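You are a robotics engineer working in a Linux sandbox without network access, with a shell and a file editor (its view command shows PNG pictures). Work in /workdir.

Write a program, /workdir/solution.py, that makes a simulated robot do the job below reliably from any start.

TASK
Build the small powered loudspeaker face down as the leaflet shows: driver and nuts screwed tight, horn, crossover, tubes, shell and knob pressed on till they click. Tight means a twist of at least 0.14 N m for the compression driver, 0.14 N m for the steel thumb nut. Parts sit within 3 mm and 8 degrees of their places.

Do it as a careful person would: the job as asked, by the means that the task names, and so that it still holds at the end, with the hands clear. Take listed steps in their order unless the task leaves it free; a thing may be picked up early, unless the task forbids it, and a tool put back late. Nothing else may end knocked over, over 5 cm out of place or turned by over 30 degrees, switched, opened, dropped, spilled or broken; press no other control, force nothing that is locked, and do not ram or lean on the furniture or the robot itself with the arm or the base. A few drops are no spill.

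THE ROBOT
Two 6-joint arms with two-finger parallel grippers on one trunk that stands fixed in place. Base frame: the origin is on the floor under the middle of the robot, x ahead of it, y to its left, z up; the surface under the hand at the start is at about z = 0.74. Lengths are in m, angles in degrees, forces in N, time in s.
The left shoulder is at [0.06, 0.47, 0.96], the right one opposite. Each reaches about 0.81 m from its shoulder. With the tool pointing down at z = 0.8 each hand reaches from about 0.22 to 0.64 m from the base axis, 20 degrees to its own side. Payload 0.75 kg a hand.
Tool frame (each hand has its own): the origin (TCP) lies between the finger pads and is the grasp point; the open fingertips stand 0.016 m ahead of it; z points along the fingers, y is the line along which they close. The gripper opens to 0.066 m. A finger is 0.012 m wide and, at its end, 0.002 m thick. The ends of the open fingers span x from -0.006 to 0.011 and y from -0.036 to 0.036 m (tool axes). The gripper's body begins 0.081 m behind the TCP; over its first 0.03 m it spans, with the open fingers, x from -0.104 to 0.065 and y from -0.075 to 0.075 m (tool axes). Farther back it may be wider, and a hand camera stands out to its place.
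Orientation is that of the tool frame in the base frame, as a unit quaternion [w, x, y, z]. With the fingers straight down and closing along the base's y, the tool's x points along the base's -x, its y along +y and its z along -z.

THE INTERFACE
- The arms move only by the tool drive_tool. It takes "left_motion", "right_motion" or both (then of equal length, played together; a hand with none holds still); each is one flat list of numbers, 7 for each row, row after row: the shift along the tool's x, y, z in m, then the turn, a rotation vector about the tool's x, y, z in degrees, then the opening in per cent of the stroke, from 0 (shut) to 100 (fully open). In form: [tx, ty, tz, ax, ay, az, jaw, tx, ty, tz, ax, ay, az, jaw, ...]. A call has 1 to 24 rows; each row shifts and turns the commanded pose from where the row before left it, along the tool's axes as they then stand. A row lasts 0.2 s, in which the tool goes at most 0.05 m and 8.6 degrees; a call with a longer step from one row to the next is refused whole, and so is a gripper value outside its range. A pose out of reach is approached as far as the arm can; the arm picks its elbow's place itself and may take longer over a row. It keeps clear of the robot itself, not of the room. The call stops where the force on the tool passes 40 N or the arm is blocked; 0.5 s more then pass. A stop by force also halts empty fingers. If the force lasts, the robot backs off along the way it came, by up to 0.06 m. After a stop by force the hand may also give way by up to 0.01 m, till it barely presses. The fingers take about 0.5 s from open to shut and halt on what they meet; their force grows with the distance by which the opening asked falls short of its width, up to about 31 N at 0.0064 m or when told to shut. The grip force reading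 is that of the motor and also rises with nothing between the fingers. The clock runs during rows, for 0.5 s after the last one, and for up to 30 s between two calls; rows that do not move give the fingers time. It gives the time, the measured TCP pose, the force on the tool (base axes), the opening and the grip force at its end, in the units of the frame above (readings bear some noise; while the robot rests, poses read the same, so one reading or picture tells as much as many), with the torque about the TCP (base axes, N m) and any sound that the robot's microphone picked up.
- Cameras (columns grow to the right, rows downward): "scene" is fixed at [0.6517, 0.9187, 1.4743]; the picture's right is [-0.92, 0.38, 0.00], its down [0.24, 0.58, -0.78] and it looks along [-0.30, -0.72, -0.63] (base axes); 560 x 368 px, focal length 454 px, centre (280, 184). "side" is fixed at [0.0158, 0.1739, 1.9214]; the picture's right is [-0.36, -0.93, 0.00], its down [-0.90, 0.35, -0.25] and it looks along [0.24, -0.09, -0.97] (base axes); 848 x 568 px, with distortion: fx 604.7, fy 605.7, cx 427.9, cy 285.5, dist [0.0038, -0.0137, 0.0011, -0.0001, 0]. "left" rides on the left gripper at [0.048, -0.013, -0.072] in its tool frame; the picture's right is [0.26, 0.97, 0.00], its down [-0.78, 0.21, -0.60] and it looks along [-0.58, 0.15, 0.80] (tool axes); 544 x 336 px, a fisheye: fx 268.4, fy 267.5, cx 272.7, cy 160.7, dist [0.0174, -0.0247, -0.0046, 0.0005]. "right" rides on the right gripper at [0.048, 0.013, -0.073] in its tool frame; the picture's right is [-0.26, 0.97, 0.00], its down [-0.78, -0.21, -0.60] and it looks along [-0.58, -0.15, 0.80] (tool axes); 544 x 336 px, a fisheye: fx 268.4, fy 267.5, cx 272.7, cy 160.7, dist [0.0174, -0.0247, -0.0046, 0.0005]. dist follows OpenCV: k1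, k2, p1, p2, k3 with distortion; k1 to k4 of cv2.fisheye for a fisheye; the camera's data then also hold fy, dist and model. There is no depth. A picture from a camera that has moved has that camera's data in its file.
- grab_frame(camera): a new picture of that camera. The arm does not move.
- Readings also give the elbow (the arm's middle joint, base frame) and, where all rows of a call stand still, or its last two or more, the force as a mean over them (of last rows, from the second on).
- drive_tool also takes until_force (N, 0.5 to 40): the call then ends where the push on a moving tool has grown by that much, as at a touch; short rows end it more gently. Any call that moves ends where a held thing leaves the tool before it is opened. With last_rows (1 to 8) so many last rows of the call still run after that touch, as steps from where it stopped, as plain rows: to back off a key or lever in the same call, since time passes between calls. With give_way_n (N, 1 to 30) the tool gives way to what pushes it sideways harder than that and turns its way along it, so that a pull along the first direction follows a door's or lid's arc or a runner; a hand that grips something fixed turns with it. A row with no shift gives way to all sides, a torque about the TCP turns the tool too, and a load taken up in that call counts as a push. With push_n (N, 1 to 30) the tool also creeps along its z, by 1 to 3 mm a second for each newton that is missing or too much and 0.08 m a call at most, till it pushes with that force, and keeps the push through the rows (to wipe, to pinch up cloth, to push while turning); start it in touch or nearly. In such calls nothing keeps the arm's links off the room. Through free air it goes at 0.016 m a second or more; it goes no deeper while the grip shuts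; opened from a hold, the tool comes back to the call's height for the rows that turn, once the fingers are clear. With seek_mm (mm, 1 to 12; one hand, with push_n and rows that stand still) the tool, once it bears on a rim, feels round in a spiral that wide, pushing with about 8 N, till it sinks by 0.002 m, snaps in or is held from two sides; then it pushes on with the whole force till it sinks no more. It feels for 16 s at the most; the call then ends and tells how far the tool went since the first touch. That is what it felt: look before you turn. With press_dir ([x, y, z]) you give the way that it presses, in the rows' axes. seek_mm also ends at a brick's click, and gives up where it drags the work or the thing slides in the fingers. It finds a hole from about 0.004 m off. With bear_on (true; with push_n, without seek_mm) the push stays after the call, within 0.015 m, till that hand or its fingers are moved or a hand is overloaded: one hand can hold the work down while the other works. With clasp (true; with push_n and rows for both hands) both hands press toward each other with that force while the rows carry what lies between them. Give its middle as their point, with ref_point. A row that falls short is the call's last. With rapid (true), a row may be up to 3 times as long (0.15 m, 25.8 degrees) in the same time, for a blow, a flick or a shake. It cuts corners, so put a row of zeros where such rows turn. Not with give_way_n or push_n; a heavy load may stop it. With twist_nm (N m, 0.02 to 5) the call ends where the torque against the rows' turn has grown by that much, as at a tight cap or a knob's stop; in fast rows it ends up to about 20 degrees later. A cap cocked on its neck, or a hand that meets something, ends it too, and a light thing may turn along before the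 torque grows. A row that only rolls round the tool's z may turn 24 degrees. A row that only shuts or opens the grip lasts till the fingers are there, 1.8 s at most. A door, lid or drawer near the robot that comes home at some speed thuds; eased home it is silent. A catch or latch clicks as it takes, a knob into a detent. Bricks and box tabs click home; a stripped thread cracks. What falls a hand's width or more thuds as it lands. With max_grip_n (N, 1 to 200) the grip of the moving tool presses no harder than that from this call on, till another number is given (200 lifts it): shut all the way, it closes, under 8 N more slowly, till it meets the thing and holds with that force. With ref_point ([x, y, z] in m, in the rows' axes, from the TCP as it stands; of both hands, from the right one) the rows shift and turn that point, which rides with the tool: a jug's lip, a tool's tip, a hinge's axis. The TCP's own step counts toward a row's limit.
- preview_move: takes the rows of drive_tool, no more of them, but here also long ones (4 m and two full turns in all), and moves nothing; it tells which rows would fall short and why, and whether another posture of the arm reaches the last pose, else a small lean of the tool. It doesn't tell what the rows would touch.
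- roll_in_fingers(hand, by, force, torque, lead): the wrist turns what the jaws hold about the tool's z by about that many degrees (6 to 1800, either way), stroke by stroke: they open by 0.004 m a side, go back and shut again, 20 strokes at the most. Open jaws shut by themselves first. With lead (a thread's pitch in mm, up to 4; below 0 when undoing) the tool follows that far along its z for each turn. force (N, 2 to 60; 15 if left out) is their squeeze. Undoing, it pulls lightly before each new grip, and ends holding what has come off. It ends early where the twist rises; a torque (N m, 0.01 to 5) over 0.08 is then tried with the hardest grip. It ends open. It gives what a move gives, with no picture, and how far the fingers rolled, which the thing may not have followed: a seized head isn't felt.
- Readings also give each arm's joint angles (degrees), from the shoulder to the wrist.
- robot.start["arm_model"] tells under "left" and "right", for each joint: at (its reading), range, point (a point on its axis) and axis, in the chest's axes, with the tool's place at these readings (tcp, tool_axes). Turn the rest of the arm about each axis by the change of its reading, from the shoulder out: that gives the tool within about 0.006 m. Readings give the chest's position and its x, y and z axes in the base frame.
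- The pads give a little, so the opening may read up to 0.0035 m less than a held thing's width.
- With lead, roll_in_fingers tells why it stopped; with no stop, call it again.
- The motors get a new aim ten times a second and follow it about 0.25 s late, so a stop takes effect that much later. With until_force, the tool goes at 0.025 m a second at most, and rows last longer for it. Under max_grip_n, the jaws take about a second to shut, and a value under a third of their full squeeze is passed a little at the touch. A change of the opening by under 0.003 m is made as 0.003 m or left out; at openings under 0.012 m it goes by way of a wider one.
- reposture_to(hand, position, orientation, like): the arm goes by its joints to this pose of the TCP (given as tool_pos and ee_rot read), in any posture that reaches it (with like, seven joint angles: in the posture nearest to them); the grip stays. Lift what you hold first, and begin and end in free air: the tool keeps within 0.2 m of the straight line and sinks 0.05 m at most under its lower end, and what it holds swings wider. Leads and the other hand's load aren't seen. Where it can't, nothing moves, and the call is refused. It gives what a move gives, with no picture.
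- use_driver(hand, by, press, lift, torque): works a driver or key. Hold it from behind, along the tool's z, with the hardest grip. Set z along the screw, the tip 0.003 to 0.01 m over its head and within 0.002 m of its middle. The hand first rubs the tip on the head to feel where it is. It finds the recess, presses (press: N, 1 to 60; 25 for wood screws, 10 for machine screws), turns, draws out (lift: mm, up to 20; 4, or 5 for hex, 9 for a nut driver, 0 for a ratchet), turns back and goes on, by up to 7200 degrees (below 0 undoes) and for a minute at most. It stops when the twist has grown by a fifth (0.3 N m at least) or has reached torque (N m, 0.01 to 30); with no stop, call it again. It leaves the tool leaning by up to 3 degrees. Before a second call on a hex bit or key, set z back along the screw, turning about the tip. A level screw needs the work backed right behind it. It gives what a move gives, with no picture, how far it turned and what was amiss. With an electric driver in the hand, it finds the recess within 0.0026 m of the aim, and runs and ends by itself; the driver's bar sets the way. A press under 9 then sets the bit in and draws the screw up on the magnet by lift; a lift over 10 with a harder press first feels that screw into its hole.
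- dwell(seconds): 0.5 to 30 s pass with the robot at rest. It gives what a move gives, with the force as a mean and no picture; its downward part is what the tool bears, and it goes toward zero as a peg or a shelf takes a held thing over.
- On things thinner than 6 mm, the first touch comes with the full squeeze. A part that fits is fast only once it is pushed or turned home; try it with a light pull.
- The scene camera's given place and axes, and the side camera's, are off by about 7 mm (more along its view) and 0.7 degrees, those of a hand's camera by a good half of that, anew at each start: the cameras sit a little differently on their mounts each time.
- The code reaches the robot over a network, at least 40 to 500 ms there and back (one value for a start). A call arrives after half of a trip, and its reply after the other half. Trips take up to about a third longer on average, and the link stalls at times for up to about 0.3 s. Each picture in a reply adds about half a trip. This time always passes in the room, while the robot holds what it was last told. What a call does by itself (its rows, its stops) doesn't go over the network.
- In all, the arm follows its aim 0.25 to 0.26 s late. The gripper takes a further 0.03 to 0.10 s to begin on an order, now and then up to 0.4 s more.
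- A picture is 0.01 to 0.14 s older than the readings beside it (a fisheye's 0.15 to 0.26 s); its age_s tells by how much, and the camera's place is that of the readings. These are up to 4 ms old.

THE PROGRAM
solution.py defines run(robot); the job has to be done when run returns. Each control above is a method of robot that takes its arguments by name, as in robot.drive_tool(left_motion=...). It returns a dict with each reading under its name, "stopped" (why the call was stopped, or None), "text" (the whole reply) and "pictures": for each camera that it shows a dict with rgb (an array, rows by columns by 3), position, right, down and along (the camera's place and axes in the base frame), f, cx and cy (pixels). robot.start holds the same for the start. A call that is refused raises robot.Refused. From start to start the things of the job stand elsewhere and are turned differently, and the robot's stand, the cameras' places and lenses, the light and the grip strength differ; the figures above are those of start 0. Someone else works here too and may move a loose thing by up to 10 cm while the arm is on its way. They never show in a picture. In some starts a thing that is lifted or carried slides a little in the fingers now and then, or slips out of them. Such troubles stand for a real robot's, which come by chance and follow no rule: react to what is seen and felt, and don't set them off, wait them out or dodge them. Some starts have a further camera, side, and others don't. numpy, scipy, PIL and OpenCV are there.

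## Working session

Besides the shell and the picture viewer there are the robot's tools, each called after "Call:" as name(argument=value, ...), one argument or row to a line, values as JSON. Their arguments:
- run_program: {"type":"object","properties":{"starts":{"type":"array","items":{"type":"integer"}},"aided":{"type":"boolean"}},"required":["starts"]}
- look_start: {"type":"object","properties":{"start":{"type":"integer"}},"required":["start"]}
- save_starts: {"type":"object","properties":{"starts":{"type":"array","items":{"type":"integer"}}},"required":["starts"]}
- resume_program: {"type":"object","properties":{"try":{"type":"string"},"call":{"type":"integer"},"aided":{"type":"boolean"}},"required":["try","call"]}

Start 0 reads:
clock: 0.0
left_tool_pos: [0.3631, 0.2074, 1.0489]
left_ee_rot: [-0.009, 0.001, 1.0, 0.008]
left_wrist_force: [1.0, 0.0, -0.7]
left_moment: [0.03, -0.05, 0.01]
left_grip_width: 0.0659
left_finger_force: 0.0
left_joint angles: [40.9, 9.0, 0.0, 80.8, 0.0, 91.6, 40.7]
left_elbow: [0.1401, 0.401, 1.2471]
right_tool_pos: [0.3374, -0.1027, 1.0251]
right_ee_rot: [-0.006, -0.003, 1.0, -0.009]
right_wrist_force: [-0.2, 1.1, 0.4]
right_moment: [0.01, 0.0, -0.01]
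right_grip_width: 0.0659
right_finger_force: 0.1
right_joint angles: [52.9, 21.4, 0.0, 67.2, 0.0, 92.7, 52.6]
right_elbow: [0.159, -0.3391, 1.2182]
chest position: [0.0, -0.0, 0.9599]
chest axes: [[1.0, -0.0002, 0.0], [0.0002, 1.0, 0.0], [0.0, 0.0, 1.0]]
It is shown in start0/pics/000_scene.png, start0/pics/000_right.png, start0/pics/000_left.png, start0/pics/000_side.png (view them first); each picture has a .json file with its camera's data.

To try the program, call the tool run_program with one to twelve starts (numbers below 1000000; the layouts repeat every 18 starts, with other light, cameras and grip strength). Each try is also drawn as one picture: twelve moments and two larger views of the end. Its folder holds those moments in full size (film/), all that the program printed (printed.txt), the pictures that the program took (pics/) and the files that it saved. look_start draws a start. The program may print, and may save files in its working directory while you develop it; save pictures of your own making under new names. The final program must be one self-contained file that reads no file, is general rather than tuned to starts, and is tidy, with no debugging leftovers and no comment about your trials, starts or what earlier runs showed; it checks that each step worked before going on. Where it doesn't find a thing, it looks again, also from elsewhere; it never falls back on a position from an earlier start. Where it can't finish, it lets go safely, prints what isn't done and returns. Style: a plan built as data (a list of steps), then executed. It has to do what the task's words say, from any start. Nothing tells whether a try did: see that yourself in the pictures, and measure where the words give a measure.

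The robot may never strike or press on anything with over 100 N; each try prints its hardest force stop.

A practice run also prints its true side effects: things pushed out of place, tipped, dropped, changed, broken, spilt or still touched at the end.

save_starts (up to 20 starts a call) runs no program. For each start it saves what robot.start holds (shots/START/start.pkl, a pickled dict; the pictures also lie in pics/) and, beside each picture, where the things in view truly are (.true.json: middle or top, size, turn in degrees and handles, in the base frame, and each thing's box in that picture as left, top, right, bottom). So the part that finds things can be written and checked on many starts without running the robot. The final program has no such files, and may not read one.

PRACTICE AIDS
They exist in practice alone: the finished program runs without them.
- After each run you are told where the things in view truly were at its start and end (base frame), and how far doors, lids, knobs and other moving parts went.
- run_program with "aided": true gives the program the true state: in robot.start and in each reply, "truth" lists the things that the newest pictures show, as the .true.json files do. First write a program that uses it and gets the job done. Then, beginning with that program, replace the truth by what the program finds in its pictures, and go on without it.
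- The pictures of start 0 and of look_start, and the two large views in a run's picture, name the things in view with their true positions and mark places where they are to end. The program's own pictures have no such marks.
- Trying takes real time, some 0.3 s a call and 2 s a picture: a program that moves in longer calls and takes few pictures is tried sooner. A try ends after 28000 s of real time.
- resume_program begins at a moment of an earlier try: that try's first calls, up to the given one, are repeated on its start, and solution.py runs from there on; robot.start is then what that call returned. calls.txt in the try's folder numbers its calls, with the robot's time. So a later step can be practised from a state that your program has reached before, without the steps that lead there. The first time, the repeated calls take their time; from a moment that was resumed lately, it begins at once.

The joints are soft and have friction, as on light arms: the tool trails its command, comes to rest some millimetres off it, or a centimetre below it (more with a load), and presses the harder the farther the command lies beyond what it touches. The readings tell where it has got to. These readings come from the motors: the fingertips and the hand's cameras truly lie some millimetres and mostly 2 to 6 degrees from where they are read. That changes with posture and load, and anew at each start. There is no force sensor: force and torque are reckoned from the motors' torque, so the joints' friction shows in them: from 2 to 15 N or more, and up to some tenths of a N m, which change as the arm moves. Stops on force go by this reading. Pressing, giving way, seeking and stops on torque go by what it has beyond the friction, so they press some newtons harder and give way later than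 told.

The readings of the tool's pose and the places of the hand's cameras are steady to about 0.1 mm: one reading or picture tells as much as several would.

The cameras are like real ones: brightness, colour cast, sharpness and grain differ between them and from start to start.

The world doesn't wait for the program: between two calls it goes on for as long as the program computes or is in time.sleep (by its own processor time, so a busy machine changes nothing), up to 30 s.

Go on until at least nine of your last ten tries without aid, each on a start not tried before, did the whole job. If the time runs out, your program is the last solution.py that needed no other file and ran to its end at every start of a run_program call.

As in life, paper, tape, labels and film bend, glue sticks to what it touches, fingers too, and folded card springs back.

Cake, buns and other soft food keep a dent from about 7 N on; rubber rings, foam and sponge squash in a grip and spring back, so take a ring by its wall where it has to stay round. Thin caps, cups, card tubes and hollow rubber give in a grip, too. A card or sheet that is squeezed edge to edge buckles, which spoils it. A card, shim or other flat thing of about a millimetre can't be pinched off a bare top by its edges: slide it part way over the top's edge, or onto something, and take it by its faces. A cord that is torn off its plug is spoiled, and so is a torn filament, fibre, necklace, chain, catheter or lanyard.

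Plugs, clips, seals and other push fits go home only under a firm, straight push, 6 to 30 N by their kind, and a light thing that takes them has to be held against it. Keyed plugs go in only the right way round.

```bash
cd /workdir; ls -laR . | head -50; nproc; free -g; python3 --version; python3 -c "import numpy, scipy, cv2, PIL; print(numpy.__version__, scipy.__version__, cv2.__version__, PIL.__version__)"
```

```text
.:
total 16
drwxr-xr-x  4 agent agent 4096 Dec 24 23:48 .
drwxr-xr-x 22 root  root  4096 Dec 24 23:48 ..
drwxr-xr-x  2 agent agent 4096 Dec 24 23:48 pics
drwxr-xr-x  3 agent agent 4096 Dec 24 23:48 start0

./pics:
total 8
drwxr-xr-x 2 agent agent 4096 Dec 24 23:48 .
drwxr-xr-x 4 agent agent 4096 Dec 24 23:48 ..

./start0:
total 12
drwxr-xr-x 3 agent agent 4096 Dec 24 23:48 .
drwxr-xr-x 4 agent agent 4096 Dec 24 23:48 ..
drwxr-xr-x 2 agent agent 4096 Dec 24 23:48 pics

./start0/pics:
total 1532
drwxr-xr-x 2 agent agent   4096 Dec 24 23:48 .
drwxr-xr-x 3 agent agent   4096 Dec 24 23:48 ..
-rw-r--r-- 1 agent agent    274 Jan  1  1970 000_left.json
-rw-r--r-- 1 agent agent 275523 Jan  1  1970 000_left.png
-rw-r--r-- 1 agent agent    276 Jan  1  1970 000_right.json
-rw-r--r-- 1 agent agent 243149 Jan  1  1970 000_right.png
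-rw-r--r-- 1 agent agent    198 Jan  1  1970 000_scene.json
-rw-r--r-- 1 agent agent 357833 Jan  1  1970 000_scene.png
-rw-r--r-- 1 agent agent    277 Jan  1  1970 000_side.json
-rw-r--r-- 1 agent agent 657193 Jan  1  1970 000_side.png
2
               total        used        free      shared  buff/cache   available
Mem:               3           0           3           0           0           3
Swap:              0           0           0
Python 3.13.15
2.3.5 1.16.1 4.12.0 12.3.0
```

View /workdir/start0/pics/000_scene.png

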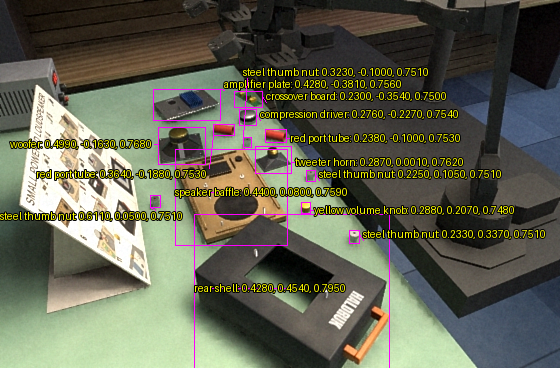

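View /workdir/start0/pics/000_side.png

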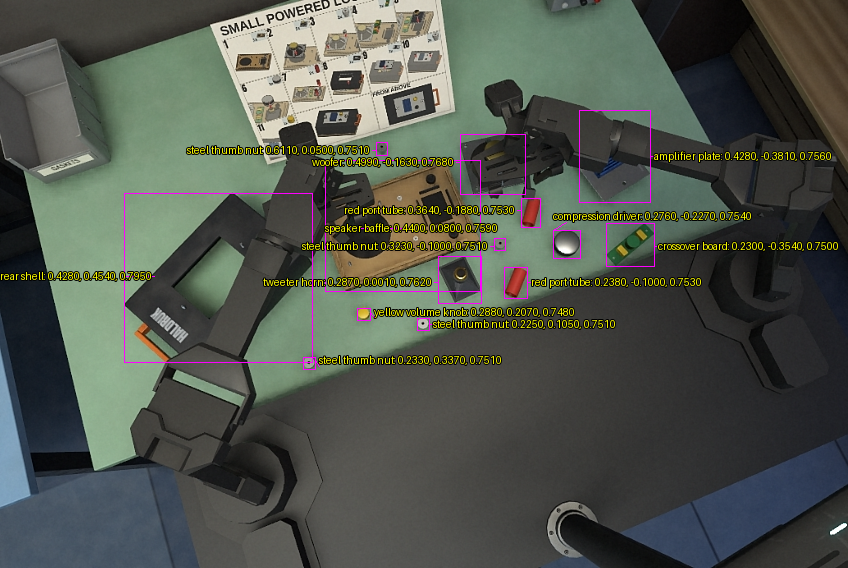

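View /workdir/start0/pics/000_left.png

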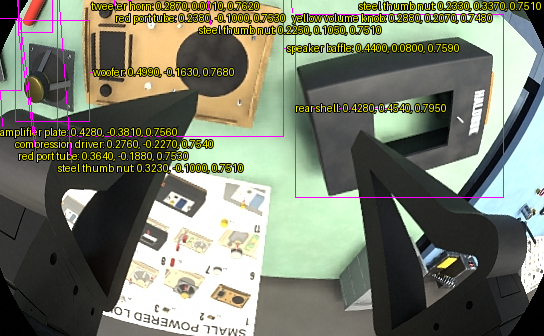

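View /workdir/start0/pics/000_right.png

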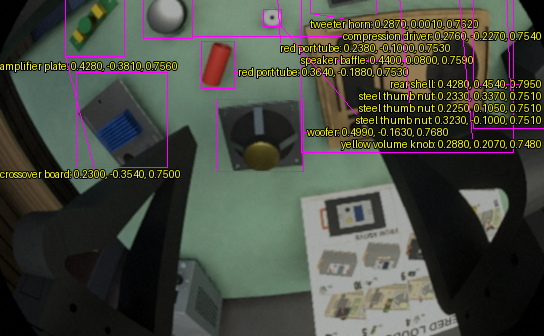

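Call:
save_starts(
  starts=[0,1,2,3,4,5,6,7,8,9,10,11,12,13,14,15,16,17],
)

```text
shots/0: start.pkl, pics/000_scene.true.json, pics/000_right.true.json, pics/000_left.true.json, pics/000_side.true.json
shots/1: start.pkl, pics/000_scene.true.json, pics/000_right.true.json, pics/000_left.true.json, pics/000_side.true.json
shots/2: start.pkl, pics/000_scene.true.json, pics/000_right.true.json, pics/000_left.true.json, pics/000_side.true.json
shots/3: start.pkl, pics/000_scene.true.json, pics/000_right.true.json, pics/000_left.true.json, pics/000_side.true.json
shots/4: start.pkl, pics/000_scene.true.json, pics/000_right.true.json, pics/000_left.true.json, pics/000_side.true.json
shots/5: start.pkl, pics/000_scene.true.json, pics/000_right.true.json, pics/000_left.true.json, pics/000_side.true.json
shots/6: start.pkl, pics/000_scene.true.json, pics/000_right.true.json, pics/000_left.true.json, pics/000_side.true.json
shots/7: start.pkl, pics/000_scene.true.json, pics/000_right.true.json, pics/000_left.true.json, pics/000_side.true.json
shots/8: start.pkl, pics/000_scene.true.json, pics/000_right.true.json, pics/000_left.true.json, pics/000_side.true.json
shots/9: start.pkl, pics/000_scene.true.json, pics/000_right.true.json, pics/000_left.true.json, pics/000_side.true.json
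shots/10: start.pkl, pics/000_scene.true.json, pics/000_right.true.json, pics/000_left.true.json, pics/000_side.true.json
shots/11: start.pkl, pics/000_scene.true.json, pics/000_right.true.json, pics/000_left.true.json, pics/000_side.true.json
shots/12: start.pkl, pics/000_scene.true.json, pics/000_right.true.json, pics/000_left.true.json, pics/000_side.true.json
shots/13: start.pkl, pics/000_scene.true.json, pics/000_right.true.json, pics/000_left.true.json, pics/000_side.true.json
shots/14: start.pkl, pics/000_scene.true.json, pics/000_right.true.json, pics/000_left.true.json, pics/000_side.true.json
shots/15: start.pkl, pics/000_scene.true.json, pics/000_right.true.json, pics/000_left.true.json, pics/000_side.true.json
shots/16: start.pkl, pics/000_scene.true.json, pics/000_right.true.json, pics/000_left.true.json, pics/000_side.true.json
shots/17: start.pkl, pics/000_scene.true.json, pics/000_right.true.json, pics/000_left.true.json, pics/000_side.true.json
```

```bash
cd /workdir; cat start0/pics/*.json; ls -R shots | head -40
```

```text
{"position": [0.3153, 0.1938, 1.1212], "right": [-0.2533, 0.9672, 0.0172], "down": [0.7856, 0.1953, 0.5871], "along": [0.5645, 0.1622, -0.8093], "f": 268.4, "cx": 272.7, "cy": 160.7, "fy": 267.5, "dist": [0.0174, -0.0247, -0.0046, 0.0005], "model": "fisheye", "age_s": 0.24}{"position": [0.2895, -0.0883, 1.0994], "right": [0.2505, 0.9679, -0.0209], "down": [0.7838, -0.19, 0.5913], "along": [0.5683, -0.1645, -0.8062], "f": 268.4, "cx": 272.7, "cy": 160.7, "fy": 267.5, "dist": [0.0174, -0.0247, -0.0046, 0.0005], "model": "fisheye", "age_s": 0.195}{"position": [0.6517, 0.9187, 1.4743], "right": [-0.9249, 0.3802, 0.0], "down": [0.2395, 0.5825, -0.7767], "along": [-0.2953, -0.7184, -0.6298], "f": 454.2, "cx": 280.0, "cy": 184.0, "age_s":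 0.032}{"position": [0.0158, 0.1739, 1.9214], "right": [-0.3633, -0.9317, 0.0], "down": [-0.901, 0.3513, -0.2546], "along": [0.2372, -0.0925, -0.9671], "f": 604.7, "cx": 427.9, "cy": 285.5, "fy": 605.7, "dist": [0.0038, -0.0137, 0.0011, -0.0001, 0], "model": "radial", "age_s": 0.028}shots:
0
1
10
11
12
13
14
15
16
17
2
3
4
5
6
7
8
9

shots/0:
pics
start.pkl

shots/0/pics:
000_left.json
000_left.png
000_left.true.json
000_right.json
000_right.png
000_right.true.json
000_scene.json
000_scene.png
000_scene.true.json
000_side.json
000_side.png
000_side.true.json

shots/1:
pics
```

```bash
cd /workdir; cat shots/0/pics/000_side.true.json; echo; python3 -c "
import pickle
s=pickle.load(open('shots/0/start.pkl','rb'))
for k,v in s.items():
    if k=='pictures':
        for c,p in v.items(): print(c,{a:(b if a!='rgb' else b.shape) for a,b in p.items()})
    else: print(k,':',v)
"
```

```text
{"time_s": 0.0, "things": [{"name": "speaker baffle", "centre": [0.44, 0.08, 0.759], "size": [0.29, 0.19, 0.038], "yaw": -90.0, "tilt": 0, "foot_top_z": [0.74, 0.778], "box": [325, 160, 480, 291]}, {"name": "woofer", "centre": [0.499, -0.163, 0.768], "size": [0.12, 0.12, 0.056], "yaw": -98.0, "tilt": 0, "foot_top_z": [0.74, 0.796], "box": [460, 134, 525, 194]}, {"name": "amplifier plate", "centre": [0.428, -0.381, 0.756], "size": [0.176, 0.12, 0.033], "yaw": 11.0, "tilt": 0, "foot_top_z": [0.74, 0.773], "box": [579, 110, 650, 202]}, {"name": "tweeter horn", "centre": [0.287, 0.001, 0.762], "size": [0.06, 0.08, 0.045], "yaw": 94.0, "tilt": 0, "foot_top_z": [0.74, 0.785], "box": [438, 256, 481, 303]}, {"name": "compression driver", "centre": [0.276, -0.227, 0.754], "size": [0.052, 0.052, 0.028], "yaw": -90.0, "tilt": 0, "foot_top_z": [0.74, 0.768], "box": [553, 230, 580, 258]}, {"name": "crossover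 board", "centre": [0.23, -0.354, 0.75], "size": [0.03, 0.11, 0.02], "yaw": 18.0, "tilt": 0, "foot_top_z": [0.74, 0.76], "box": [606, 223, 654, 266]}, {"name": "red port tube", "centre": [0.364, -0.188, 0.753], "size": [0.027, 0.026, 0.055], "yaw": 53.0, "tilt": 90, "foot_top_z": [0.74, 0.766], "box": [521, 198, 540, 227]}, {"name": "red port tube", "centre": [0.238, -0.1, 0.753], "size": [0.027, 0.026, 0.055], "yaw": 46.0, "tilt": 90, "foot_top_z": [0.74, 0.766], "box": [504, 267, 527, 298]}, {"name": "rear shell", "centre": [0.428, 0.454, 0.795], "size": [0.32, 0.19, 0.11], "yaw": 120.0, "tilt": 0, "foot_top_z": [0.74, 0.85], "box": [124, 193, 312, 362]}, {"name": "steel thumb nut", "centre": [0.233, 0.337, 0.751], "size": [0.021, 0.021, 0.022], "yaw": 60.0, "tilt": 0, "foot_top_z": [0.74, 0.762], "box": [303, 357, 315, 369]}, {"name": "steel thumb nut", "centre": [0.225, 0.105, 0.751], "size": [0.021, 0.021, 0.022], "yaw": -33.0, "tilt": 0, "foot_top_z": [0.74, 0.762], "box": [417, 318, 429, 330]}, {"name": "steel thumb nut", "centre": [0.323, -0.1, 0.751], "size": [0.021, 0.021, 0.022], "yaw": -102.0, "tilt": 0, "foot_top_z": [0.74, 0.762], "box": [494, 238, 505, 250]}, {"name": "steel thumb nut", "centre": [0.611, 0.05, 0.751], "size": [0.021, 0.021, 0.022], "yaw": 173.0, "tilt": 0, "foot_top_z": [0.74, 0.762], "box": [376, 142, 387, 155]}, {"name": "yellow volume knob", "centre": [0.288, 0.207, 0.748], "size": [0.022, 0.022, 0.017], "yaw": -124.0, "tilt": 0, "foot_top_z": [0.74, 0.757], "box": [357, 308, 370, 320]}]}
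stopped : None
text : clock: 0.0
left_tool_pos: [0.3631, 0.2074, 1.0489]
left_ee_rot: [-0.009, 0.001, 1.0, 0.008]
left_wrist_force: [1.0, 0.0, -0.7]
left_moment: [0.03, -0.05, 0.01]
left_grip_width: 0.0659
left_finger_force: 0.0
left_joint angles: [40.9, 9.0, 0.0, 80.8, 0.0, 91.6, 40.7]
left_elbow: [0.1401, 0.401, 1.2471]
right_tool_pos: [0.3374, -0.1027, 1.0251]
right_ee_rot: [-0.006, -0.003, 1.0, -0.009]
right_wrist_force: [-0.2, 1.1, 0.4]
right_moment: [0.01, 0.0, -0.01]
right_grip_width: 0.0659
right_finger_force: 0.1
right_joint angles: [52.9, 21.4, 0.0, 67.2, 0.0, 92.7, 52.6]
right_elbow: [0.159, -0.3391, 1.2182]
chest position: [0.0, -0.0, 0.9599]
chest axes: [[1.0, -0.0002, 0.0], [0.0002, 1.0, 0.0], [0.0, 0.0, 1.0]]
clock : 0.0
left_tool_pos : [0.3631, 0.2074, 1.0489]
left_ee_rot : [-0.009, 0.001, 1.0, 0.008]
left_wrist_force : [1.0, 0.0, -0.7]
left_moment : [0.03, -0.05, 0.01]
left_grip_width : 0.0659
left_finger_force : 0.0
left_joint angles : [40.9, 9.0, 0.0, 80.8, 0.0, 91.6, 40.7]
left_elbow : [0.1401, 0.401, 1.2471]
right_tool_pos : [0.3374, -0.1027, 1.0251]
right_ee_rot : [-0.006, -0.003, 1.0, -0.009]
right_wrist_force : [-0.2, 1.1, 0.4]
right_moment : [0.01, 0.0, -0.01]
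right_grip_width : 0.0659
right_finger_force : 0.1
right_joint angles : [52.9, 21.4, 0.0, 67.2, 0.0, 92.7, 52.6]
right_elbow : [0.159, -0.3391, 1.2182]
chest position : [0.0, -0.0, 0.9599]
chest axes : [[1.0, -0.0002, 0.0], [0.0002, 1.0, 0.0], [0.0, 0.0, 1.0]]
scene {'position': array([0.6517, 0.9187, 1.4743]), 'right': array([-0.9249,  0.3802,  0.    ]), 'down': array([ 0.2395,  0.5825, -0.7767]), 'along': array([-0.2953, -0.7184, -0.6298]), 'f': 454.2, 'cx': 280.0, 'cy': 184.0, 'age_s': 0.032, 'rgb': (368, 560, 3)}
right {'position': array([ 0.2895, -0.0883,  1.0994]), 'right': array([ 0.2505,  0.9679, -0.0209]), 'down': array([ 0.7838, -0.19  ,  0.5913]), 'along': array([ 0.5683, -0.1645, -0.8062]), 'f': 268.4, 'cx': 272.7, 'cy': 160.7, 'fy': 267.5, 'dist': array([ 0.0174, -0.0247, -0.0046,  0.0005]), 'model': 'fisheye', 'age_s': 0.195, 'rgb': (336, 544, 3)}
left {'position': array([0.3153, 0.1938, 1.1212]), 'right': array([-0.2533,  0.9672,  0.0172]), 'down': array([0.7856, 0.1953, 0.5871]), 'along': array([ 0.5645,  0.1622, -0.8093]), 'f': 268.4, 'cx': 272.7, 'cy': 160.7, 'fy': 267.5, 'dist': array([ 0.0174, -0.0247, -0.0046,  0.0005]), 'model': 'fisheye', 'age_s': 0.24, 'rgb': (336, 544, 3)}
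side {'position': array([0.0158, 0.1739, 1.9214]), 'right': array([-0.3633, -0.9317,  0.    ]), 'down': array([-0.901 ,  0.3513, -0.2546]), 'along': array([ 0.2372, -0.0925, -0.9671]), 'f': 604.7, 'cx': 427.9, 'cy': 285.5, 'fy': 605.7, 'dist': array([ 0.0038, -0.0137,  0.0011, -0.0001,  0.    ]), 'model': 'radial', 'age_s': 0.028, 'rgb': (568, 848, 3)}
arm_model : {'left': {'at': [40.9, 8.98, 0.0, 80.76, 0.02, 91.61, 40.72], 'range': [[-175.0, 175.0], [-104.0, 70.0], [0.0, 0.0], [2.0, 178.0], [-175.0, 175.0], [-105.0, 126.0], [-175.0, 175.0]], 'point': [[0.06, 0.47, -0.048], [0.06, 0.47, 0.0], [0.06, 0.47, 0.0], [0.1399, 0.4008, 0.287], [0.291, 0.2699, 0.2879], [0.3666, 0.2044, 0.2884], [0.3647, 0.206, 0.1837]], 'axis': [[0.0, 0.0, -1.0], [0.6548, 0.7558, 0.0], [0.0, 0.0, 0.0], [0.6548, 0.7558, 0.0], [-0.7558, 0.6548, -0.0046], [0.6548, 0.7558, -0.0004], [0.018, -0.0151, 0.9997]], 'slides': [False, False, False, False, False, False, False], 'tcp': [0.3631, 0.2074, 0.0887], 'tool_axes': [[-0.9998, 0.0023, 0.0173], [0.0025, 0.9999, 0.0151], [-0.0172, 0.0151, -0.9997]]}, 'right': {'at': [52.94, 21.38, 0.0, 67.22, 0.02, 92.69, 52.56], 'range': [[-175.0, 175.0], [-104.0, 70.0], [0.0, 0.0], [2.0, 178.0], [-175.0, 175.0], [-105.0, 126.0], [-175.0, 175.0]], 'point': [[0.06, -0.47, -0.0481], [0.06, -0.47, 0.0], [0.06, -0.47, 0.0], [0.1593, -0.3385, 0.2577], [0.2798, -0.1789, 0.2626], [0.3401, -0.0992, 0.265], [0.3386, -0.101, 0.1603]], 'axis': [[0.0, 0.0, 1.0], [-0.798, 0.6026, 0.0], [0.0, 0.0, 0.0], [-0.798, 0.6026, 0.0], [0.6025, 0.7978, 0.0246], [-0.798, 0.6026, 0.0004], [-0.0138, -0.0176, -0.9998]], 'slides': [False, False, False, False, False, False, False], 'tcp': [0.3374, -0.1027, 0.0653], 'tool_axes': [[-0.9999, -0.0057, 0.0131], [-0.006, 0.9998, -0.0175], [-0.013, -0.0176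, -0.9998]]}}
```

View /workdir/shots/0/pics/000_side.png

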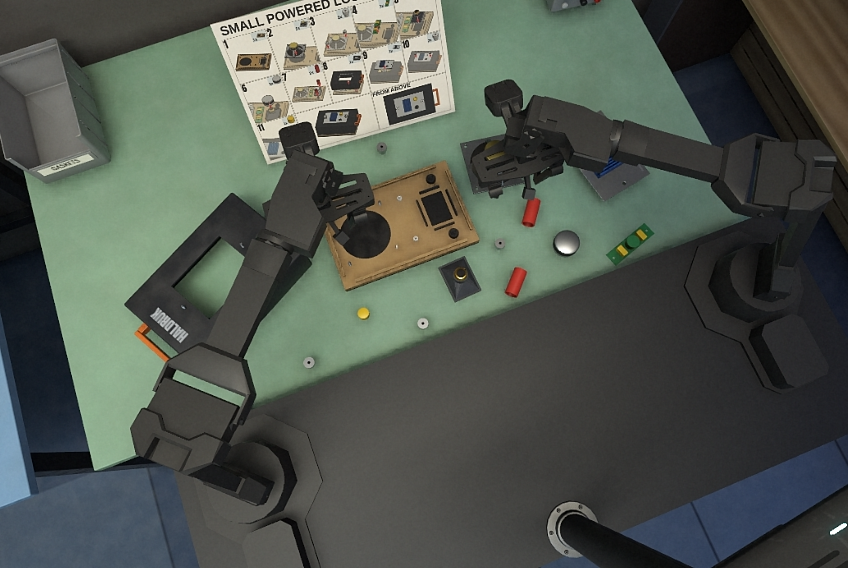

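Call:
look_start(
  start=1,
)

```text
clock: 0.0
left_tool_pos: [0.3499, 0.0449, 1.0062]
left_ee_rot: [-0.008, 0.002, 1.0, 0.01]
left_wrist_force: [0.5, 0.3, 0.3]
left_moment: [-0.02, 0.01, -0.01]
left_grip_width: 0.066
left_finger_force: 0.1
left_joint angles: [55.7, 35.2, 0.0, 48.0, 0.1, 98.2, 55.4]
left_elbow: [0.185, 0.287, 1.171]
right_tool_pos: [0.3728, -0.2492, 1.0739]
right_ee_rot: [-0.009, -0.002, 1.0, -0.006]
right_wrist_force: [0.5, 0.5, 0.1]
right_moment: [-0.02, 0.0, 0.0]
right_grip_width: 0.066
right_finger_force: 0.0
right_joint angles: [35.2, 5.5, 0.0, 80.6, 0.0, 95.2, 35.0]
right_elbow: [0.1321, -0.4189, 1.2528]
chest position: [0.0003, 0.0, 0.9601]
chest axes: [[1.0, 0.0, 0.0], [0.0, 1.0, 0.0], [0.0, 0.0, 1.0]]
pictures: runs/002_start1/pics/000_scene.png, runs/002_start1/pics/000_right.png, runs/002_start1/pics/000_left.png, runs/002_start1/pics/000_side.png
```

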